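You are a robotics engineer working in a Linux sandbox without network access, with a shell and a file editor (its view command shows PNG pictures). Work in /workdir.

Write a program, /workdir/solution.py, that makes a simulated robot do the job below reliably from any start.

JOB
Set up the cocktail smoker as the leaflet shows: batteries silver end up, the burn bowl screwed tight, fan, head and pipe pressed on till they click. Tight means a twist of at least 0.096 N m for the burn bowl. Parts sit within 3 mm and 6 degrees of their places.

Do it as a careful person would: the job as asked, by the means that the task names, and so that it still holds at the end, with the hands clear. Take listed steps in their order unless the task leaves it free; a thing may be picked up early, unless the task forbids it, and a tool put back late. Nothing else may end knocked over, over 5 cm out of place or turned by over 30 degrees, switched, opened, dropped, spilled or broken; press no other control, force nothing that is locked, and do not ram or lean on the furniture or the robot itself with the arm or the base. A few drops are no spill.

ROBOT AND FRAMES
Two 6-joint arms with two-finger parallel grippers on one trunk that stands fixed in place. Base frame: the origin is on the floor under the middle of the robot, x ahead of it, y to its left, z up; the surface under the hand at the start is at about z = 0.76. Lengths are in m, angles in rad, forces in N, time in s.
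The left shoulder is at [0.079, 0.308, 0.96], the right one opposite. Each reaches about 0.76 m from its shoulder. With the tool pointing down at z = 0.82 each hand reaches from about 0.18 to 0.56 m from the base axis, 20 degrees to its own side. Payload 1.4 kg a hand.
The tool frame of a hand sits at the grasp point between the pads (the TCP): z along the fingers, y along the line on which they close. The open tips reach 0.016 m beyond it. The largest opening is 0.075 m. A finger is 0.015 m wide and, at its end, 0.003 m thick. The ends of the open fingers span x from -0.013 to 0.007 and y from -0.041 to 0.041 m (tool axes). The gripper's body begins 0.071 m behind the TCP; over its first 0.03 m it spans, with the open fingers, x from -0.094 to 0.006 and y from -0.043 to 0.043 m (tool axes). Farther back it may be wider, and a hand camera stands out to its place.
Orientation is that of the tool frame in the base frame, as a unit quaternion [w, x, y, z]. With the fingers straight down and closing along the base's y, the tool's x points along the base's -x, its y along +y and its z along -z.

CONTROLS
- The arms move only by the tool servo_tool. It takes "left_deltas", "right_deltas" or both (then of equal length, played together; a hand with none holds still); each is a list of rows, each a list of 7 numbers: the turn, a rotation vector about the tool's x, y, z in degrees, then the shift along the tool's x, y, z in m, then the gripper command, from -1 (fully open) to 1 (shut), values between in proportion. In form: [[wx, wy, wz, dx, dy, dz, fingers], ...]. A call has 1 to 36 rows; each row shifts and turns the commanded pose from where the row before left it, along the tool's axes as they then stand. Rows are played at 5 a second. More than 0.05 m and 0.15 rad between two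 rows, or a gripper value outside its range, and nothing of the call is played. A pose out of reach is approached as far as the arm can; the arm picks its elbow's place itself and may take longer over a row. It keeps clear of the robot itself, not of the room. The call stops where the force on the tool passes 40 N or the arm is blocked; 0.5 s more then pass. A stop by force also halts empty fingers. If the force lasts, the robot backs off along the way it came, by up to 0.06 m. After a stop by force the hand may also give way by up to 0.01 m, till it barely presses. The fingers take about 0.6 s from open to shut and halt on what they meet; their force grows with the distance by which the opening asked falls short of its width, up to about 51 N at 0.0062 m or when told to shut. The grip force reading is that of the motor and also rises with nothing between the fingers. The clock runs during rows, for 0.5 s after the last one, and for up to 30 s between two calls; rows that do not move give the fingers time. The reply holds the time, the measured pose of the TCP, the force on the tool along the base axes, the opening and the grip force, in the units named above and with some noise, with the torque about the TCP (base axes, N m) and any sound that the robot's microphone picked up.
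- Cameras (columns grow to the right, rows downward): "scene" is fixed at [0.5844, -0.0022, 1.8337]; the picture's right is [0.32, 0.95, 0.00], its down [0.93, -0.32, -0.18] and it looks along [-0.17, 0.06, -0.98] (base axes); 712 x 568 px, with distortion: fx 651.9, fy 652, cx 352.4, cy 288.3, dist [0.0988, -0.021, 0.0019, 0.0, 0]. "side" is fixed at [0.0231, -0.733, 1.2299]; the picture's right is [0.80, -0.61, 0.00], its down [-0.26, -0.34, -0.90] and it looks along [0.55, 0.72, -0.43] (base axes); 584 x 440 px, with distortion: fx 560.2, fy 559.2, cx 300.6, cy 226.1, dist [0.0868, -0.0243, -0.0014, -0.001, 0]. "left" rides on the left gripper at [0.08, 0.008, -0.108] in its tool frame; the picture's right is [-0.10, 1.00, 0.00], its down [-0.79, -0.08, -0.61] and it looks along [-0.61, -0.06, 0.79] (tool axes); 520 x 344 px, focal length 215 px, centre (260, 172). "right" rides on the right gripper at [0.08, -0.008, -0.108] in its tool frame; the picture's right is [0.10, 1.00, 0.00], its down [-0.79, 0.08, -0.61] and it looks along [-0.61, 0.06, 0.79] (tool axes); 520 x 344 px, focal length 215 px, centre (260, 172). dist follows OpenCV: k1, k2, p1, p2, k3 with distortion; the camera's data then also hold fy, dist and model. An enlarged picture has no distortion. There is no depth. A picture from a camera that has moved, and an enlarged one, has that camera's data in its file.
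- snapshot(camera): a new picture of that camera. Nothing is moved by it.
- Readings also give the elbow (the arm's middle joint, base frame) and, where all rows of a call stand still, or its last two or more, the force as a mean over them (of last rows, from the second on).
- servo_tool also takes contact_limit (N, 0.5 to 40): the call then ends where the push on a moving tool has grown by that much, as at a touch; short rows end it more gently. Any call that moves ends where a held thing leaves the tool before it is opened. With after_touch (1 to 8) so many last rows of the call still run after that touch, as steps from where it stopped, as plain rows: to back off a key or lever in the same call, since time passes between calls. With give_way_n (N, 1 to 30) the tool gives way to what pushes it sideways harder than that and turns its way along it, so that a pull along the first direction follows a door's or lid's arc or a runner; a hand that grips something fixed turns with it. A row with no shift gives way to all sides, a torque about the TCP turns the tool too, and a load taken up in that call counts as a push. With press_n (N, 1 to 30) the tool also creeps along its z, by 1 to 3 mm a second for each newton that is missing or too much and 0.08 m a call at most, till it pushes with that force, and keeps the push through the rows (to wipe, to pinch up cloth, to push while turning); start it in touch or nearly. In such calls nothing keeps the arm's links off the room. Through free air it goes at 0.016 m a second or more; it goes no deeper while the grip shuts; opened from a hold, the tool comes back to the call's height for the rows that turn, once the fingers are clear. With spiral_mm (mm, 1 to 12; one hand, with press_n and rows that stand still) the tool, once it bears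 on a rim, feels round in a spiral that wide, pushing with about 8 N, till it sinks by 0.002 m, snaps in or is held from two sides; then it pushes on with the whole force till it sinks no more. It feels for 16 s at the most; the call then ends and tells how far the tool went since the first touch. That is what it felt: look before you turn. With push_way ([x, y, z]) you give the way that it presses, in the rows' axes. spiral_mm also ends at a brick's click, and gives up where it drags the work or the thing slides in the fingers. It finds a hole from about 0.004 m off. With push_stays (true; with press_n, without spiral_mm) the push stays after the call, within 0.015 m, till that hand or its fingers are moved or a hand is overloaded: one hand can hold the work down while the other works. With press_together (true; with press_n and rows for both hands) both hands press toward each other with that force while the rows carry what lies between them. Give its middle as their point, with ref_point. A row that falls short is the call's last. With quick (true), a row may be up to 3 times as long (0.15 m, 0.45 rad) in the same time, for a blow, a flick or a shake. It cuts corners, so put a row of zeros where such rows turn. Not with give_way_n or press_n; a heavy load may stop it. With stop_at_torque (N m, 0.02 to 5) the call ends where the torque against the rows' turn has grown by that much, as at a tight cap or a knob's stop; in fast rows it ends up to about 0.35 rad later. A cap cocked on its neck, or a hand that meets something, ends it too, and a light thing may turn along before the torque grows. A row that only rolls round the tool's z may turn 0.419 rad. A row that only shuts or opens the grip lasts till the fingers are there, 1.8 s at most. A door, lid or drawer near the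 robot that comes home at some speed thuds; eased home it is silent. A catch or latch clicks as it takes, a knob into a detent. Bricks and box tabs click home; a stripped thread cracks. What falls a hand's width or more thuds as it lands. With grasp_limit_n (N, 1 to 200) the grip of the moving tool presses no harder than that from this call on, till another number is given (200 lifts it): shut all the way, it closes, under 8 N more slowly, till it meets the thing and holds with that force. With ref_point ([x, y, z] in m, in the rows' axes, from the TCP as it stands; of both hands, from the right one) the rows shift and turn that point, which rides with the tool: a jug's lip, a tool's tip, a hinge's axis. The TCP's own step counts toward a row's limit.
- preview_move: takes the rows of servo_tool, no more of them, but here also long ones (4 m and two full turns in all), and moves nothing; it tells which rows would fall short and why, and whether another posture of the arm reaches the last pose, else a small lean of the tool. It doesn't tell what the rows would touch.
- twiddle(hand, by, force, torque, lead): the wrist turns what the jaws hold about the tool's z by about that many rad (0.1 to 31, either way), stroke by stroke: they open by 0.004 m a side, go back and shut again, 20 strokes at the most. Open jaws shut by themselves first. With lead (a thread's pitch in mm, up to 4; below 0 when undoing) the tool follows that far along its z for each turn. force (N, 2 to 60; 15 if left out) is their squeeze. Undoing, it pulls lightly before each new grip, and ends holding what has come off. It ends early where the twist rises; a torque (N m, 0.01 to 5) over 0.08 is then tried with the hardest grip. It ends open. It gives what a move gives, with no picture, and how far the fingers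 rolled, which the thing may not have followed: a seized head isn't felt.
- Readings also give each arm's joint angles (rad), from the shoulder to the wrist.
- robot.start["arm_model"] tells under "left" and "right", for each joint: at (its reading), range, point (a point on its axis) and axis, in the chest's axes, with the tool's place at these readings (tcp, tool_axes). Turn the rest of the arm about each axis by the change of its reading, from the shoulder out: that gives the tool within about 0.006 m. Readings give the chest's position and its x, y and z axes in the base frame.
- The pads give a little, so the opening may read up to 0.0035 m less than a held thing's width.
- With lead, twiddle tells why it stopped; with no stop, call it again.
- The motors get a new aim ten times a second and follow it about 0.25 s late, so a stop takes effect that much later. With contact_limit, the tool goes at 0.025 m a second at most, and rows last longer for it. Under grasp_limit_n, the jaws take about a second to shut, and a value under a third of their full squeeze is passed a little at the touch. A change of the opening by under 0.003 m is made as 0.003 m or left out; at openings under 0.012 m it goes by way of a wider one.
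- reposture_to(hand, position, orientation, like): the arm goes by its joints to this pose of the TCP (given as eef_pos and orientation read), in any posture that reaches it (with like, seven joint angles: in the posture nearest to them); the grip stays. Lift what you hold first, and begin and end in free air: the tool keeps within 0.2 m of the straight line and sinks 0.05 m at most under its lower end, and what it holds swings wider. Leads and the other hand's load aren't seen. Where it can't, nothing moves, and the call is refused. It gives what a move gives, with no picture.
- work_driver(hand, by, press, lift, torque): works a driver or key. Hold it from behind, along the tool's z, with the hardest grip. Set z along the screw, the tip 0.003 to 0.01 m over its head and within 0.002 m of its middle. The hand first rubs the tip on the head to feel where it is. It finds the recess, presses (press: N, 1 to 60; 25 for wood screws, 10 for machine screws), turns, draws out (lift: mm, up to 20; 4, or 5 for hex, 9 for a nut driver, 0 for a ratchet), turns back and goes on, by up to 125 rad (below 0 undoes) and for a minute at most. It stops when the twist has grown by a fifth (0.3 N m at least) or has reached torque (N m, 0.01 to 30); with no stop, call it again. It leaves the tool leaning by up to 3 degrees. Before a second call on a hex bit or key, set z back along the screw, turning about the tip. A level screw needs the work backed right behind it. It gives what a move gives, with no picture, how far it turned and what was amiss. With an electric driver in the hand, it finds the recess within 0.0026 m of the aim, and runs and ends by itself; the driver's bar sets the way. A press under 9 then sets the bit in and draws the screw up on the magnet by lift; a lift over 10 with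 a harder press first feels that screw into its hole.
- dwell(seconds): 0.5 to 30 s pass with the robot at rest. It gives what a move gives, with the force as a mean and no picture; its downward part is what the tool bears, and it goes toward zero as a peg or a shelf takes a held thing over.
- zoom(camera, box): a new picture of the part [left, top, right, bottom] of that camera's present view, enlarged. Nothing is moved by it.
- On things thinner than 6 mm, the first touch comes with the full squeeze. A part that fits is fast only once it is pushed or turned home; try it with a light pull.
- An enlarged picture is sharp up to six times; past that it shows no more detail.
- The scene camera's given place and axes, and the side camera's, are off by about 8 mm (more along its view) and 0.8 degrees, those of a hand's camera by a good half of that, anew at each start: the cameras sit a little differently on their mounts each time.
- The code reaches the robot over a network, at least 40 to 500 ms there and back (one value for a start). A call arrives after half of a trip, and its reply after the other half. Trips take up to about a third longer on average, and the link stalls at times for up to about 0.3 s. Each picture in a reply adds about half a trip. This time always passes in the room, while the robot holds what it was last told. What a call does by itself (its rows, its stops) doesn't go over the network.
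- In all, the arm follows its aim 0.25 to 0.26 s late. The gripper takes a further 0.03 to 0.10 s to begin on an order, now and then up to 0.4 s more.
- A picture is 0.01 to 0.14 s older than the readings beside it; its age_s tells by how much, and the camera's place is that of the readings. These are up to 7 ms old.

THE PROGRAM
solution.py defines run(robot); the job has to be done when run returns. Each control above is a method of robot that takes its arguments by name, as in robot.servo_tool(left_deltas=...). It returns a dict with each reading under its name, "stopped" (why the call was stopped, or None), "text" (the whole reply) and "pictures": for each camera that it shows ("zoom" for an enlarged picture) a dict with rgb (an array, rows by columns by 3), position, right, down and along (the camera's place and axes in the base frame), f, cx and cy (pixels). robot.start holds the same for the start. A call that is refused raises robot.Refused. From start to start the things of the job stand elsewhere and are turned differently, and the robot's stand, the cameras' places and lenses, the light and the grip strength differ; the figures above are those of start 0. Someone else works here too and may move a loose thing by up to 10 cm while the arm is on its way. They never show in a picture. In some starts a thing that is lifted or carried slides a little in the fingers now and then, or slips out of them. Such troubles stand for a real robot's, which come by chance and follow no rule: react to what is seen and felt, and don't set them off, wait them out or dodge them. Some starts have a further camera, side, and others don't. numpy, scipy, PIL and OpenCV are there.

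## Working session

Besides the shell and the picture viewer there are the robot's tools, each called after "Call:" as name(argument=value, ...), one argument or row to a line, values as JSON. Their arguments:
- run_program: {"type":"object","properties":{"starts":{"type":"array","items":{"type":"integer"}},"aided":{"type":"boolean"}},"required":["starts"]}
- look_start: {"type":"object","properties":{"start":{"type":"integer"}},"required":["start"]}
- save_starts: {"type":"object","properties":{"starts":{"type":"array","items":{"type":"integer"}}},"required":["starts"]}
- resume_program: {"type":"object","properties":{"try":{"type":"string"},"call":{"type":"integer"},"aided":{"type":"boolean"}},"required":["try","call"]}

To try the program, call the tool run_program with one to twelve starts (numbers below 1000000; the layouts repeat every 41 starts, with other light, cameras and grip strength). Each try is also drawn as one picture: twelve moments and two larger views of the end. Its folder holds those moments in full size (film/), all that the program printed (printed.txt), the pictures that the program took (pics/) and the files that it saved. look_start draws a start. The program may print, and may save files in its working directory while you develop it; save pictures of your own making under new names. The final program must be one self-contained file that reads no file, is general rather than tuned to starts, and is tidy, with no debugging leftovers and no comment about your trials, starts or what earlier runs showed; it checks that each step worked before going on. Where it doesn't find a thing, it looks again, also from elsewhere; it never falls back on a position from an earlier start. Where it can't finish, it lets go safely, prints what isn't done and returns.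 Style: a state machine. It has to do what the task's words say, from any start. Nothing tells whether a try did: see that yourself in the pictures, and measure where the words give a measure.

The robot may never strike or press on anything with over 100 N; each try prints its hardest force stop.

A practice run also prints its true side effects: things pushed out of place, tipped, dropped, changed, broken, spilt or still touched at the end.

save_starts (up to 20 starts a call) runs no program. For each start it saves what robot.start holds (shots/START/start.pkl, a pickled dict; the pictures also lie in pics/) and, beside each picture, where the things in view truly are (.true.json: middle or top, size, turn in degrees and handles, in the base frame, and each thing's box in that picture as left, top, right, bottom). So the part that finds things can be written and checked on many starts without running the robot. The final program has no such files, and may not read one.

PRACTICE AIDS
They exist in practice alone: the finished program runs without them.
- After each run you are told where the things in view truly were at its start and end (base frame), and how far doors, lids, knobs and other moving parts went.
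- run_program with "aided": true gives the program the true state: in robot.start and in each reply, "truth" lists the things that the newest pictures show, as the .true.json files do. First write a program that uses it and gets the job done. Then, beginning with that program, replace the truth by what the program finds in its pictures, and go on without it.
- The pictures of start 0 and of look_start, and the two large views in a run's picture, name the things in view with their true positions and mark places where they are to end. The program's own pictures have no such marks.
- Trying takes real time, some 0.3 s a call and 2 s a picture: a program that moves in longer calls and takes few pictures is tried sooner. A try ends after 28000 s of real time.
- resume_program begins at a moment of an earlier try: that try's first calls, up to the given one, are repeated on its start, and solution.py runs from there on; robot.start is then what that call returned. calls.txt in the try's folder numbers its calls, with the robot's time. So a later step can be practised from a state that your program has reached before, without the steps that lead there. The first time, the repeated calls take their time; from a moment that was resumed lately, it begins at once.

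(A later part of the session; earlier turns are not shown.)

```bash
cd /workdir && cat src/ORDER && wc -l src/*.py && cat src/job.py
```

```text
head geom kin shape things match arm room sight plan job
   201 src/arm.py
    97 src/geom.py
    25 src/head.py
   599 src/job.py
    65 src/kin.py
   188 src/match.py
   189 src/plan.py
   118 src/room.py
   215 src/shape.py
   268 src/sight.py
   242 src/things.py
  2207 total


# ---------------------------------------------------------------- the job

TWIST = 0.16    # N m at which the bowl counts as tight, with room over the 0.096 that is asked for
HARDEST = 34    # N, short of the force that stops the arm


class State(Enum):
    CHOOSE = auto()
    FIND = auto()
    CALIBRATE = auto()
    APPROACH = auto()
    GRASP = auto()
    HAND_OVER = auto()
    CARRY = auto()
    ALIGN = auto()
    INSERT = auto()
    PRESS = auto()
    THREAD = auto()
    SCREW = auto()
    TIGHTEN = auto()
    RECENTRE = auto()
    RELEASE = auto()
    CHECK = auto()
    POKE = auto()
    LOST = auto()
    BACK_OFF = auto()
    SWAP = auto()
    PUT_DOWN = auto()
    GIVE_UP = auto()
    FINISH = auto()
    DONE = auto()


PATIENCE = {State.CHOOSE: 40, State.SCREW: 40, State.FIND: 8}    # visits to a state for one part


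class Job:
    """The state machine. Each state is the method of its name, which returns the next state."""

    def __init__(self, robot):
        self.link = Link(robot)
        self.arms = self.link.arms
        self.room = Room(self.arms)
        self.sight = Sight(self.link, self.room)
        self.places = self.room.places
        self.todo, self.untouched = list(PARTS), set(PARTS)
        self.arm, self.plan, self.arc, self.twists, self.calibrated = self.arms["right"], Plan(), (0, 0), 0, False
        self.visits, self.failed, self.misses, self.doubts = Counter(), [], [], {}

    def run(self, state=State.CHOOSE):
        while state is not State.DONE:
            self.visits[state] += 1
            if self.visits[state] > PATIENCE.get(state, 12):
                state = State.GIVE_UP
            elif self.arm.load and self.arm.width < self.part.width / 2 and state is not State.FINISH:
                state = State.LOST
            try:
                state = getattr(self, state.name.lower())()
            except Slipped:
                state = State.LOST
            except (Blocked, self.link.robot.Refused):
                state = State.BACK_OFF

    # ------------------------------------------------------------ what is known of the part in hand

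    @property
    def name(self):
        return self.todo[0]

    @property
    def part(self):
        return PARTS[self.name]

    @property
    def shape(self):
        return SHAPES[self.name]

    @property
    def other(self):
        return next(arm for arm in self.arms.values() if arm is not self.arm)

    @property
    def goal(self):
        return self.places[self.part.base] @ shift(*self.part.seat)

    @property
    def held(self):
        return self.arm.tool @ self.arm.hold

    @property
    def height(self):
        """How far the held part is over its seat, in millimetres."""
        return (self.held[2, 3] - self.goal[2, 3]) / MM

    @property
    def clicked(self):
        return self.link.heard.rfind("snap") > self.link.heard.rfind("pop")

    @property
    def missing(self):
        return [name for name in SEARCHES if name in self.todo and name not in (*self.places, self.arm.load)]

    def layouts(self, name):
        """The ways in which a thing may stand or lie, each with the poses of all that goes with it."""
        if name not in self.untouched:
            return [{name: rest} for rest in (UPRIGHT, *TUMBLED.get(name, ()))]
        for holder, seats in HOLDERS.items():
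            if name in seats:
                return [{holder: UPRIGHT, **{rider: at for rider, at in seats.items() if rider in self.untouched}}]
        return [{name: UPRIGHT}]

    def relocate(self, change):
        """Corrects the place of the part, and of all that goes with it."""
        self.places.update({name: change @ self.places[name] for name in self.layouts(self.name)[0]})

    def set_board(self, B):
        """Takes the board, with all that is on it, to stand at B."""
        self.places["board"] = on_ground(B, TABLE)
        self.places.setdefault("leaflet", self.places["board"])
        for name, part in PARTS.items():
            if name not in self.todo:
                self.places[name] = self.places[part.base] @ shift(*part.seat) @ shift(0, 0, -part.fall)

    def follow_board(self):
        """Takes the board's place from the working hand's camera, else from the other. Tells whether either sees it."""
        for arm in (self.arm, self.other):
            if self.sight.board_for(arm) is not None:
                self.set_board(self.sight.board_for(arm))
                return True
        return False

    def tool_for(self, P):
        """Tool pose that puts the held part at P; a round part may be turned in any way."""
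        if not self.part.keyed:
            R = self.plan.put[:3, :3] @ self.arm.hold[:3, :3]
            P = pose(R if self.name == "ice" else rot(np.cross(R[:, 2], P[:3, 2])) @ R, P[:3, 3])
        return P @ inv(self.arm.hold)

    def rise(self, T, P):
        """How far the tool at T has to draw back for its tips to pass over the part at P."""
        return apply(P, self.shape.points)[:, 2].max() - apply(T, TIP)[2] + 0.012

    def pivoted(self, *degrees):
        """The held part's pose, and its poses had it turned between the pads by each of these angles either way."""
        tool, axes = self.arm.tool, [self.arm.tool[:3, 1]] + [self.held[:3, 0]] * (self.name == "pipe")
        return [self.held] + [turned(self.held, rot(axis * way * angle), apply(tool, PAD))
                              for angle, way, axis in product(np.radians(degrees), (1, -1), axes)]

    def showing(self, T, P):
        """How much of the part at P the working hand's camera would see from the tool pose T."""
        view = self.sight.prospect(self.arm, T, (hand_shape(round(self.arm.opening)), T))
        return view.share(self.shape, P) if self.arm.slack(ik(self.arm.hand, T)) > 0.05 else 0

    def sighted(self, arm, name, guesses, reach, slack):
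        """Where this hand's camera has a thing, or None."""
        view, rests = self.sight.look(arm, apply(guesses[0], SHAPES[name].points), reach), name in self.places
        glossy = name == "pipe" and rests and not upright(guesses[0])
        fit = self.sight.locate([view.matte() if glossy else view], name, guesses, reach, slack, rests)
        return fit.pose if fit.support > 0.45 else None

    def turn_round(self, slack):
        """Tells whether the part, or its holder if it has one, is seen to face the other way, and puts its place right."""
        name = next(iter(self.layouts(self.name)[0]))
        P = self.places[name]
        reverse = P @ pose(rz(np.pi)) if self.part.keyed else turned(P, rz(np.pi), apply(P, self.shape.middle))
        seen = self.sighted(self.arm, name, [P, reverse], 0.02, slack)
        if seen is None or gap(seen, reverse)[1] > 1:
            return False
        self.relocate(reverse @ inv(P))
        return True

    def measure(self, *searches):
        """Where both hands' cameras have the part with respect to the board, or None.

        Each search is a list of guesses and a reach; they are made in turn until one fits well.
        """
        P, least = None, 0.42
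        for guesses, reach in searches:
            fit = self.sight.locate(self.sight.views_of(self.name, guesses[0], reach), self.name, guesses, reach, 2)
            if fit.support > least:
                P, least = fit.pose, fit.support + 0.06
            if fit.support > 0.57:
                break
        return P

    def offset(self):
        """Where the held part's foot is, in millimetres from its seat."""
        P = self.measure(([self.held], 0.004))
        return (inv(self.goal) @ (self.held if P is None else P))[:3, 3] / MM

    # ------------------------------------------------------------ moves that several states make

    def close_on(self, arm, T, P, deeper=0.0):
        """Brings the open fingers to the tool pose T and shuts them on the part at P. Tells whether they hold it.

        They go on by deeper, unless they meet the table first.
        """
        arm.glide(backed(T, 0.004), 0.3)
        arm.adrift |= not arm.settle(backed(T, 0.004), PAD, 1.5 * MM)
        arm.glide(backed(T, -deeper), 0.1)
        if gap(arm.tool, T)[0] > 0.0045 + deeper:
            return False
        arm.hold = inv(arm.tool) @ P
        arm.grip(0, self.part.squeeze)
        if -4 < arm.width - self.part.width < 2:
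            return True
        arm.grip(self.part.width + 14)
        return False

    def let_go(self, P, by):
        """Opens the fingers by so many millimetres and draws them up off the part, which stays at P."""
        arm, self.places[self.name] = self.arm, P
        arm.unload()
        arm.grip(self.part.width + by)
        if arm.width < arm.opening - 1.5:
            arm.grip(arm.width - 3)
        arm.glide(backed(arm.tool, self.rise(arm.tool, P)), 0.25)

    def bear_down(self, T, point, most):
        """Presses ever harder with a point of the tool until the part is home, as it is with the tool at T."""
        arm, force, start = self.arm, 0, self.arm.aimed
        give = arm.give(arm.joints, self.goal[:3, :3] @ [self.part.slant, 0, -1], point)
        while force < most and arm.play(start + np.outer(np.minimum(force + np.array([1, 2, 3, 4, 4, 4]), most), give)):
            force = min(force + 4, most)
            x, y, z = (arm.tool - T)[:3, 3] / MM
            home = self.clicked and "pop" not in self.link.heard if self.part.clicks else force > 4 and z < -0.1 * force
            if home or np.hypot(x, y) > 12:
                break
        arm.play(start + np.outer(np.linspace(0.8 * force, 0, int(force) // 4 + 2), give))
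        arm.glide(moved(arm.tool, 0.002 * UP), 0.1)

    def round_bowl(self, start, end, height=0.5):
        """Joint angles that swing the hand round the bowl's axis from one angle to another."""
        T, angles = self.tool_for(self.goal @ shift(0, 0, height)), np.linspace(start, end, int(abs(end - start) / 0.08) + 2)
        return [ik(self.arm.hand, turned(T, rz(angle), self.goal[:3, 3])) for angle in angles]

    def regrip(self, angle, squeeze):
        """Opens the fingers, swings them round the bowl and shuts them again. Tells whether they hold it."""
        arm = self.arm
        arm.grip(self.part.width + 10)
        path = self.round_bowl(yaw_of(arm.tool @ inv(self.tool_for(self.goal))), angle)
        if gap(arm.tool, fk(arm.hand, path[0]))[0] > 0.015:
            return False
        arm.follow([arm.joints, *path], 1.3)
        arm.grip(0, squeeze)
        return abs(arm.width - self.part.width) < 2.5

    # ------------------------------------------------------------ states

    def choose(self):
        if not self.todo:
            return State.FINISH
        if "board" not in self.places or self.calibrated and self.name in self.missing:
            return State.FIND
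        if not self.calibrated:
            return State.CALIBRATE
        if not self.arm.load:
            return State.APPROACH
        if self.plan.taker is self.other:
            return State.HAND_OVER
        if self.plan.put is None:
            return State.SWAP if self.plan.taker else State.PUT_DOWN
        return State.CARRY

    def find(self):
        """Looks for all that is missing or doubtful, from one place after another, asking less of each later view."""
        shunned = [p for p, q in combinations(self.misses, 2) if np.linalg.norm(p - q) < 0.02]
        for count, view in enumerate(self.sight.overviews(self.arm)):
            if "board" not in self.places and self.sight.register(view):
                self.set_board(self.places["board"])
            for name in SEARCHES:
                if name in (*self.missing, *self.doubts):
                    self.doubts[name] = self.sight.survey(view, self.layouts(name), shunned, self.doubts.get(name, 0))
            self.doubts = {name: margin for name, margin in self.doubts.items() if 0 < margin < 0.25 - 0.04 * count}
            if "board" in self.places and not (self.calibrated and (self.missing or self.doubts)):
                return State.CHOOSE
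        hopeless = ("board" not in self.places or self.name in self.missing) and not self.misses
        self.misses = []
        return State.GIVE_UP if hopeless else State.CHOOSE

    def calibrate(self):
        """Calibrates the arms and the scene camera on the board; all else is then looked for anew."""
        self.doubts.clear()
        for arm in self.arms.values():
            if not self.sight.calibrate(arm):
                self.places.clear()
                return State.FIND
            self.room.park(arm)
        for name in set(self.places) - {"board", "leaflet"}:
            del self.places[name]
        self.sight.calibrate_scene()
        self.calibrated = True
        return State.FIND

    def approach(self):
        """Plans the grips, and finds the part exactly on the way down to it."""
        self.plan = Planner(self.room, self.name, self.goal, self.failed).best()
        P, pick, untouched = self.places[self.name], self.plan.pick, self.name in self.untouched
        if self.plan.cost == np.inf:
            return State.LOST
        self.arm = arm = self.plan.arm
        if gap(self.other.tool, pick)[0] < 0.25:
            self.room.park(self.other)
        arm.opening, lies, slack = min(self.part.width + 18, OPEN), abs(P[2, 2]) < 0.7, 0.7 if untouched else 4
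        starts = [backed(pick, self.rise(pick, P) + up) for up in (0.025, 0.055, 0.085, 0.115)]
        self.room.travel(arm, max(starts, key=lambda T: min(self.showing(T, P), 0.6)))
        if (lies or untouched and self.part.keyed) and self.turn_round(slack):
            return State.APPROACH
        for reach in (0.02, 0.005):
            middle, seen = apply(P, self.shape.middle), self.sighted(arm, self.name, [P], reach, slack)
            if seen is None or untouched and abs(apply(seen, self.shape.middle)[2] - middle[2]) > 0.013:
                self.failed.append(pick)
                return State.LOST
            yaw, slide = yaw_of(seen @ inv(P)), apply(seen, self.shape.middle) - middle
            change = moved(turned(UPRIGHT, rz(yaw * (lies or self.part.keyed)), middle), slide)
            self.relocate(change)
            self.places[self.name] = P = moved(turned(P, rz(yaw), middle), slide)
            pick = change @ pick
            if reach > 0.01:
                arm.glide(backed(pick, self.rise(pick, P)), 0.5)
            if self.showing(arm.tool, P) < 0.45:
                break
        self.plan = self.plan._replace(pick=pick)
        return State.GRASP

    def grasp(self):
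        arm, P = self.arm, self.places[self.name]
        self.untouched.discard(self.name)
        if not self.close_on(arm, self.plan.pick, P, 0 if upright(P) else 0.004):
            self.failed.append(self.plan.pick)
            arm.glide(backed(arm.tool, self.rise(arm.tool, P)), 0.3)
            return State.APPROACH
        arm.load, arm.bare = self.name, arm.sag
        del self.places[self.name]
        T = moved(arm.tool, 0.03 * UP)
        arm.glide(T, 0.25)
        arm.weigh(T)
        return State.CHOOSE

    def hand_over(self):
        """Holds the part out, and has the other hand find it and take it."""
        giver, taker, G, again = self.arm, self.plan.taker, self.plan.grip, self.visits[State.HAND_OVER] % 2 == 0
        self.room.park(taker)
        self.room.travel(giver, self.plan.meeting @ inv(giver.hold))
        taker.opening, guesses = self.part.width + 14, self.pivoted(*(7, 16, 28, 40)[:4 if again else 2])
        for reach, back, margin in ((0.035, 45, 0.055) if again else (0.02, 60, 0.04), (0.006, 30, 0.015)):
            self.room.travel(taker, guesses[0] @ G @ shift(0, 0, -back), margin)
            guesses = [self.sighted(taker, self.name, guesses, reach, 3)]
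            if guesses[0] is None:
                return State.PUT_DOWN if again else State.HAND_OVER
        P = guesses[0]
        giver.hold = inv(giver.tool) @ P
        if not self.close_on(taker, P @ G, P):
            taker.glide(taker.tool @ shift(0, 0, -40), 0.3)
            return State.HAND_OVER if self.visits[State.HAND_OVER] % 4 else State.PUT_DOWN
        giver.unload()
        self.arm, taker.load, taker.bare = taker, self.name, taker.sag
        giver.grip(self.part.width + 14)
        giver.glide(giver.tool @ shift(0, 0, -50), 0.3)
        return State.CHOOSE

    def carry(self):
        """Puts the free hand where its camera sees the part's place from the side, and brings the part over it."""
        watcher, part = self.other, self.part
        tools = [self.tool_for(self.goal @ shift(0, 0, height)) for height in (part.sink + part.over, part.sink / 2)]
        T = self.sight.post(watcher, self.arm, tools, 0.15 if self.visits[State.CARRY] == 1 else -1)
        if T is None:
            self.room.park(watcher)
        elif gap(watcher.tool, T)[0] > 0.001 or watcher.opening < OPEN:
            watcher.opening = OPEN
            self.room.travel(watcher, T)
        self.room.travel(self.arm, tools[0])
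        self.sight.boards.clear()
        return State.ALIGN

    def align(self):
        """Measures the held part against the board, and corrects until it hangs just over its entry.

        If it has met the entry's edge more than once, it is tried a little to one side after another.
        """
        arm, was = self.arm, self.places["board"]
        if not self.follow_board():
            del self.places["board"]
            return State.FIND
        if gap(was, self.places["board"])[0] > 0.02:
            return State.CARRY
        tries = self.visits[State.INSERT]
        entry = self.goal @ shift(*rz(2.4 * tries) @ [self.part.seek * np.sqrt(max(tries - 1, 0)), 0, self.part.sink + 7])
        for turn in range(5):
            P = self.measure(*[([self.held], 0.005), (self.pivoted(7), 0.01), (self.pivoted(16, 28), 0.02)][turn == 0:])
            if P is None:
                return State.CARRY if self.visits[State.CARRY] % 2 else State.PUT_DOWN
            arm.hold = inv(arm.tool) @ P
            T = self.tool_for(entry)
            if arm.slack(ik(arm.hand, T)) < 0.05:
                return State.SWAP if self.name == "pipe" else State.PUT_DOWN
            near = np.linalg.norm((P - entry)[:2, 3]) < (0.25 + 0.14 * self.part.play + 0.2 * turn) * MM
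            if turn and near and gap(arm.tool, T)[1] < 0.01 * self.part.play:
                break
            if gap(arm.tool, T)[0] > 0.005:
                arm.glide(T, 0.3)
            if not arm.settle(T, arm.hold[:3, 3], 0.8 * MM):
                arm.glide(moved(T, 0.012 * UP), 0.3)
        return State.INSERT

    def insert(self):
        """Lowers the part until it bears lightly, and lifts it again if it has met the entry's edge."""
        arm, part = self.arm, self.part
        arm.lower((self.height - max(part.sink - 6.5, 0)) * MM, 0.012, 0 if part.fall else 2)
        self.sight.boards.clear()
        if self.name == "bowl":
            return State.THREAD
        deep = part.sink > 10
        if part.sink and self.height > max(part.sink - (5 if deep else 2.5), 3):
            x, y, z = self.offset()
            if z > part.sink - 3 if deep else z > part.sink - 2 and np.hypot(x, y) > 0.4 * self.visits[State.INSERT]:
                arm.glide(moved(arm.tool, 0.012 * UP), 0.2)
                return State.ALIGN if self.visits[State.INSERT] % 3 else State.CARRY
        if part.sink > 6.5:
            arm.glide(self.tool_for(self.goal), 0.12)
        return State.PRESS if part.push else State.RELEASE

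    def press(self):
        """Presses the held part home. The pipe, which fingertips would slide off, is set anew if it hasn't clicked."""
        self.bear_down(self.tool_for(self.goal), PAD, self.part.push)
        if self.name == "pipe" and not self.clicked and self.visits[State.PRESS] < 3:
            self.arm.glide(self.tool_for(self.goal @ shift(0, 0, self.part.sink + 12)), 0.12)
            return State.ALIGN
        return State.RELEASE

    def thread(self):
        """Turns the bowl, bearing down lightly, so that its thread catches."""
        arm, gauge = self.arm, self.room.gauge(self.arm, self.part.width + 10)

        def free(angle):
            q = self.round_bowl(angle, angle)[0]
            return arm.slack(q) > 0.12 and gauge(fk(arm.hand, q)) > 0.003

        self.arc = [[0.2 * way, *takewhile(free, way * np.arange(0.3, 0.95, 0.1))][-1] for way in (1, -1)]
        arm.follow([arm.joints, *self.round_bowl(-0.1, self.arc[1], 5)], 0.6, force=2)
        if self.offset()[2] > 6.5:
            arm.follow(self.round_bowl(self.arc[1], 0, 8), 0.8)
            arm.glide(moved(arm.tool, 0.012 * UP), 0.2)
            return State.ALIGN
        self.places[self.name], arm.bare = self.goal, arm.sag
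        arm.unload()
        return State.SCREW

    def screw(self):
        """One long stroke, with a grip so light that it slips before the thread can strip."""
        if not self.regrip(self.arc[0], 18):
            return State.RECENTRE
        return State.SCREW if self.arm.follow(self.round_bowl(*self.arc), 1.1, stop_at_torque=0.1) else State.TIGHTEN

    def tighten(self):
        """One short, firmer stroke. The bowl is tight once three in a row have met the twist."""
        angle = min(self.arc[0], 0.3)
        if not self.regrip(angle, 26):
            return State.RECENTRE
        self.arm.follow(self.round_bowl(angle, angle - 0.5), 0.8, stop_at_torque=TWIST)
        self.twists = self.twists + 1 if "torque" in (self.link.readings["stopped"] or "") else 0
        return (State.SCREW, State.TIGHTEN, State.TIGHTEN, State.RELEASE)[self.twists]

    def recentre(self):
        """Lifts the open fingers off the bowl and sets them round it anew."""
        arm, self.twists = self.arm, 0
        arm.grip(self.part.width + 18)
        arm.glide(moved(arm.tool, 0.025 * UP), 0.3)
        arm.glide(moved(self.tool_for(self.goal), 0.03 * UP), 0.6)
        self.follow_board()
        arm.glide(self.tool_for(self.goal), 0.3)
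        return State.SCREW

    def release(self):
        self.let_go(self.goal, 4 if self.part.fall else 8)
        return State.CHECK

    def check(self):
        """Measures the part in its place. If it stands proud it is pressed again; if it is askew it is set anew."""
        part = self.part
        self.arm.grip(OPEN)
        self.sight.boards.clear()
        seat = self.goal @ shift(0, 0, -part.fall)
        P = self.measure(([seat], 0.008))
        if P is None:
            askew = [seat @ shift(0, 0, part.sink) @ pose(rot(0.3 * axis)) for axis in (0 * UP, *circle(1, 6)[0])]
            P = seat if self.clicked else self.measure((askew, 0.02))
        if P is None:
            return State.LOST
        x, y, z = (inv(seat) @ P)[:3, 3] / MM
        askew = np.hypot(x, y) > part.play + 1 or P[2, 2] < np.cos(0.09) and self.name != "ice"
        if self.name == "bowl":
            if z > part.play:
                return State.RECENTRE
        elif not self.clicked and (askew or z > (part.sink + 0.5 if part.crown else part.play)):
            self.places[self.name] = P
            return State.APPROACH
        elif part.crown and (z > part.play or part.clicks and not self.clicked and self.visits[State.POKE] < 3):
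            return State.POKE
        if self.name == "head":
            self.sight.landmark = HEADED_BOARD
        self.places[self.todo.pop(0)] = seat
        self.visits, self.failed, self.misses, self.link.heard = Counter(), [], [], ""
        return State.CHOOSE

    def poke(self):
        """Presses the part home with the tips of the shut fingers."""
        arm, part = self.arm, self.part
        self.follow_board()
        self.places[self.name] = self.goal
        crown = apply(self.goal, np.array(part.crown) * MM)
        tilts = np.radians(np.arange(10, 56, 5))
        tools = np.array([pose(tool_axes(bearing(arm.hand, crown), tilt), crown) @ pose(p=-TIP) for tilt in tilts])
        T = tools[(strain(arm, tools, 0.02) + 5 * tilts).argmin()]
        arm.opening = 0.0
        self.room.travel(arm, moved(T, 0.03 * UP), 0.01)
        arm.glide(moved(T, 0.01 * UP), 0.3)
        arm.settle(moved(T, 0.01 * UP), TIP, MM)
        arm.lower(0.008, 0.012, 2)
        self.bear_down(T, TIP, HARDEST if part.push > 10 else 10)
        arm.glide(moved(arm.tool, 0.03 * UP), 0.3)
        return State.CHECK

    def lost(self):
        """The part isn't where it was thought to be, or has left the fingers."""
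        arm, layout = self.arm, self.layouts(self.name)[0]
        if arm.load:
            arm.unload()
            arm.glide(moved(arm.tool, 0.03 * UP), 0.5)
        if self.name in self.places:
            self.misses.append(apply(self.places[self.name], self.shape.middle))
        if len(self.misses) > 1:
            self.untouched.discard(self.name)
        for name in layout if self.name in self.untouched else [self.name]:
            self.places.pop(name, None)
        return State.FIND

    def back_off(self):
        """An arm was stopped on its way, so the things on the table are looked for anew, and other grips are tried."""
        for arm in self.arms.values():
            arm.glide(moved(arm.tool, 0.03 * UP + 0.03 * unit(shoulder(arm.hand) - arm.tool[:3, 3])), 0.4)
        if self.arm.load and self.visits[State.BACK_OFF] % 2 == 0:
            return State.PUT_DOWN
        if self.plan.arm:
            self.failed.append(self.plan.pick)
        for name in self.untouched & set(self.todo):
            for member in self.layouts(name)[0]:
                self.places.pop(member, None)
        return State.FIND

    def swap(self):
        """The part sits so in the fingers that this hand can't put it in place, so the other hand is to take it."""
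        self.plan = Planner(self.room, self.name, self.goal, []).swapped(self.arm, self.other)
        return State.CHOOSE

    def put_down(self):
        """Sets the held part on a free spot of the table, from where it can be gripped afresh."""
        self.room.park(self.other)
        arm, bodies, width = self.arm, self.room.bodies(self.arm).values(), round(self.part.width + 10)
        rests = [UPRIGHT] * (self.name != "pipe") + TUMBLED.get(self.name, [])
        radius = np.linalg.norm(self.shape.box[1, :2])
        spots, rim = corners(np.arange(0.36 + radius, 0.6, 0.03), np.arange(-0.36, 0.37, 0.04), [TABLE]), circle(radius, 12)[0]
        rooms = [min(self.room.clearance(np.vstack([rim, rim / 2]) + spot + 0.008 * UP, bodies), 0.045)
                 - 0.05 * np.linalg.norm(spot - arm.tool[:3, 3]) for spot in spots]
        spots = spots[np.argsort(rooms)[::-max(self.visits[State.PUT_DOWN], 1)][:8]]
        places = np.array([pose(rz(yaw), spot) @ rest for spot, yaw, rest in product(spots, HEADINGS, rests)])
        drops = np.maximum(0.006 - headroom(hand_skin(width), places @ inv(arm.hold)), 0)
        tools = moved(places @ inv(arm.hold), drops[:, None] * UP)
        costs = strain(arm, tools, 0.03, self.room.gauge(arm, width)) + 300 * drops - 5 * places[:, 2, 2]
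        best = costs.argmin()
        if costs[best] == np.inf:
            raise Blocked
        self.room.travel(arm, moved(tools[best], 0.02 * UP))
        arm.lower(arm.tool[2, 3] - tools[best, 2, 3], 0.02, 2)
        self.let_go(places[best], 10)
        arm.glide(arm.tool @ shift(0, 0, -40), 0.25)
        return State.CHOOSE

    def give_up(self):
        if self.arm.load:
            with suppress(Slipped, Blocked, self.link.robot.Refused):
                self.put_down()
        return State.FINISH

    def finish(self):
        for arm in (self.arm, self.other):
            with suppress(Slipped, Blocked, self.link.robot.Refused):
                if not arm.load and arm.opening == 0:
                    arm.grip(arm.width + 10)
                    arm.glide(backed(arm.tool, 0.03), 0.3)
                self.room.park(arm)
        print("Not done: " + ", ".join(self.todo) if self.todo else "The smoker is set up.")
        return State.DONE


def run(robot):
    Job(robot).run()
```

```bash
cd /workdir && cat src/arm.py && cat src/head.py
```

```text
# ---------------------------------------------------------------- one arm

STIFFNESS = np.array([80.0, 80.0, 80.0, 14.0, 10.0, 10.0])
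FRICTION = np.array([5.0, 14.0, 6.5, 4.0, 5.5, 4.5]) * 1e-3
OPEN = 75.0
PAD, TIP = np.array([[-2, 0, 8], [5.5, 0, 16]]) * MM
EASING = (1, 1, 0.6, 0.4, 0.28, 0.18, 0.11, 0.06, 0.03, 0, 0)


class Slipped(Exception):
    """A held part has left the fingers."""


class Blocked(Exception):
    """An arm has met something on its way."""


class Link:
    """The robot, its latest readings, what it has heard, and its arms."""

    def __init__(self, robot):
        self.robot, self.readings, self.heard = robot, robot.start, ""
        self.arms = {hand: Arm(self, hand) for hand in SIDE}


class Eye:
    """One of the robot's cameras."""

    def __init__(self, link, name):
        self.link, self.name = link, name
        picture = link.robot.start["pictures"][name]
        self.mount, self.frame = camera_pose(picture), np.array(picture["rgb"].shape[1::-1])
        self.f, self.centre = picture["f"], np.array([picture["cx"], picture["cy"]])

    @property
    def camera(self):
        return self.mount

    def picture(self, box=None):
        if box is None:
            return self.link.robot.snapshot(camera=self.name)["pictures"][self.name]
        return self.link.robot.zoom(camera=self.name, box=[float(v) for v in box])["pictures"]["zoom"]


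class Arm(Eye):
    """One arm. Joint angles and poses are the true ones: the readings corrected by the calibration.

    A joint comes to rest short of its aim by its friction, and off it by its sag; aims allow for both.
    """

    def __init__(self, link, hand):
        super().__init__(link, hand)
        self.hand = hand
        self.command, self.aimed, self.opening = self.read_pose(), ik(hand, self.read_pose()), OPEN
        self.offsets, self.sag, self.bare, self.way = np.zeros((4, 6))
        self.mount = self.given_mount = inv(self.read_pose()) @ self.mount
        self.load, self.hold, self.adrift = None, np.eye(4), False

    def read(self, name):
        return self.link.readings[f"{self.hand}_{name}"]

    def read_pose(self):
        w, x, y, z = self.read("orientation")
        return pose(Rotation.from_quat([x, y, z, w]).as_matrix(), self.read("eef_pos"))

    @property
    def joints(self):
        return ik(self.hand, self.read_pose()) + self.offsets

    @property
    def tool(self):
        return fk(self.hand, self.joints)

    @property
    def camera(self):
        return self.tool @ self.mount

    @property
    def width(self):
        return self.read("grip_width") / MM

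    def slack(self, q):
        """How far the joints are from their nearest limit, in rad; 0.08 m of reach to spare count as one."""
        read = q - self.offsets
        spare = (UPPER + FORE) * (1 - np.cos(np.maximum(np.minimum(q, read)[..., 2] - FORE_BEND, 0) / 2))
        return np.minimum(np.minimum(read - Q_MIN, Q_MAX - read).min(-1), spare / 0.08)

    def aim(self, q):
        """The aim at which the joints rest at q."""
        return q - self.offsets + self.sag + self.way * FRICTION

    def give(self, q, push, point=PAD):
        """How far the aim has to lie beyond the joints q for a point of the tool to exert the force push."""
        lever = fk(self.hand, q)[:3, :3] @ point
        return jacobian(self.hand, q).T @ np.r_[push, np.cross(lever, push)] / STIFFNESS

    def play(self, aims, **options):
        """Sends joint aims as rows, rounded as the robot takes them. Tells whether all of them were played."""
        commands, rows = [self.command], []
        for aim in aims:
            start, end = commands[-1], fk(self.hand, np.clip(aim, Q_MIN + 0.02, Q_MAX - 0.01))
            far, turn = gap(start, end)
            count = int(max(far / 0.045, turn / 0.14)) + 1
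            for k in range(count):
                step = untwist(inv(commands[-1]) @ between(start, end, (k + 1) / count))
                turn, slide = np.round(np.degrees(step[:3]), 2), np.round(step[3:], 4)
                rows.append([*turn.tolist(), *slide.tolist(), float(1 - 2 * self.opening / OPEN)])
                commands.append(commands[-1] @ pose(rot(np.radians(turn)), slide))
        for first in range(0, len(rows), 36):
            reply = self.link.robot.servo_tool(**{self.hand + "_deltas": rows[first:first + 36]}, **options)
            self.link.readings = reply
            self.link.heard += " ".join(line for line in reply["text"].splitlines() if line.startswith("heard"))
            short = re.search(r"out of reach.*?row (\d+)", reply["text"])
            if reply["stopped"]:
                for arm in self.link.arms.values():
                    arm.halt(arm.read_pose(), False)
                if self.load and "left the tool" in reply["stopped"]:
                    raise Slipped
                return False
            if short:
                last, missed = commands[first + int(short[1]) - 1:][:2]
                self.halt(last if gap(last, missed)[0] < 0.008 else self.read_pose(), True)
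                return False
        self.command, self.aimed = commands[-1], aims[-1]
        return True

    def halt(self, command, adrift):
        """Takes note of the pose that is commanded after a call has ended early; a stop holds both arms where they are."""
        self.command, self.aimed, self.way, self.adrift = command, ik(self.hand, command), np.zeros(6), adrift

    def anchor(self):
        """If the commanded pose has become unsure, it follows from the readings after a free move."""
        if self.adrift:
            self.aimed, self.adrift = self.aim(self.joints), False
            self.command = fk(self.hand, self.aimed)

    def follow(self, path, pace=1.0, force=0.0, **options):
        """Goes through the joint angles in path, easing in and out; pace 1 is 0.15 m or 0.5 rad a second."""
        path = np.array(path)
        tools = [fk(self.hand, q) for q in path]
        steps = [max(gap(a, b)[0] / 0.03, gap(a, b)[1] / 0.1, 1e-6) / pace for a, b in zip(tools, tools[1:])]
        length = np.r_[0, np.cumsum(steps)]
        count = int(length[-1]) + 3
        done = np.cumsum(np.minimum(np.minimum(np.arange(count) + 1, count - np.arange(count)), 2.5))
        points = np.array([np.interp(np.r_[0, done] / done[-1] * length[-1], length, joint) for joint in path.T]).T
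        aims, turning = [], points[0].copy()
        for q in points[1:]:
            goes = np.abs(q - turning) > 0.001
            self.way = np.where(goes, np.sign(q - turning), self.way)
            turning = np.where(goes, q, turning)
            aims.append(self.aim(q) + self.give(q, -force * UP))
        return self.play(aims + aims[-1:], **options)

    def line(self, start, end):
        far, turn = gap(start, end)
        return [ik(self.hand, between(start, end, part)) for part in np.linspace(0, 1, int(max(far / 0.01, turn / 0.05)) + 2)]

    def glide(self, T, pace=1.0, **options):
        """Takes the tool to T in a straight line."""
        return self.follow(self.line(self.tool, T), pace, **options)

    def settle(self, T, point, within):
        """Brings a point of the tool to where T puts it, with every joint's friction taken up for going on down."""
        goal, sag = ik(self.hand, T), self.sag
        trend = ik(self.hand, moved(T, -0.01 * UP)) - goal
        self.way = np.where(np.abs(trend) > 0.002, np.sign(trend), np.where(self.way == 0, 1, self.way))
        back, miss = self.way * (2 * FRICTION + 0.006), np.inf
        for turn in range(5):
            self.play([self.aim(goal) - back * part for part in EASING])
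            last, miss = miss, np.linalg.norm((apply(T, point) - apply(self.tool, point)) * [1, 1, 0.4])
            self.sag = self.sag + np.clip(goal - self.joints, -0.012, 0.012) * np.clip(miss / 0.004, 0.3, 0.9)
            if miss < within or turn > 1 and miss > max(0.003, 0.8 * last):
                break
        if miss > 0.003:
            self.sag = sag
        return miss <= 0.003

    def lower(self, by, speed, force=0.0):
        """Goes straight down from where it is, at speed in m a second, and ends bearing down with force."""
        start, aim = self.tool, self.aimed - self.aim(self.joints)
        depths = np.linspace(0, by, int(by / speed / 0.2) + 2)[1:]
        steps = [(ik(self.hand, moved(start, -depth * UP)), 0.0) for depth in depths]
        steps += [(steps[-1][0], force * part) for part in (0.5, 1, 1, 1)]
        return self.play([aim + self.aim(q) + self.give(q, -load * UP) for q, load in steps])

    def weigh(self, T):
        """Allows for the weight of a load that has just been lifted to T."""
        if T[2, 3] - self.tool[2, 3] > 0.003:
            self.sag = self.sag + 0.8 * np.clip(ik(self.hand, T) - self.joints, -0.04, 0.04) * [0, 1, 1, 1, 1, 0]

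    def unload(self):
        """Takes the load to be borne elsewhere, and aims at where the arm is, so that it won't spring when it lets go."""
        self.load, self.sag, self.way = None, self.bare, np.zeros(6)
        self.aimed = self.aim(self.joints)

    def grip(self, opening, force=200.0):
        """Sets the fingers' opening in millimetres, with no more squeeze than force."""
        self.opening = float(np.clip(opening, 0, OPEN))
        return self.play([self.aimed] * 3, grasp_limit_n=float(force))
"""Sets up the cocktail smoker in the order of its leaflet.

Things are found by fitting edge models to the pictures. The board serves as the target on which both
arms and their cameras are calibrated, and every part is lined up by two cameras before it goes in.
"""
import re
from collections import Counter, namedtuple
from contextlib import suppress
from copy import copy
from dataclasses import dataclass
from enum import Enum, auto
from functools import cached_property, lru_cache
from itertools import combinations, permutations, product, takewhile

import cv2
import numpy as np
from scipy import ndimage
from scipy.optimize import least_squares
from scipy.spatial import ConvexHull
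from scipy.spatial.transform import Rotation

MM = 0.001
TABLE = 0.76
UP = np.array([0.0, 0.0, 1.0])
SIDE = {"left": 1.0, "right": -1.0}
```

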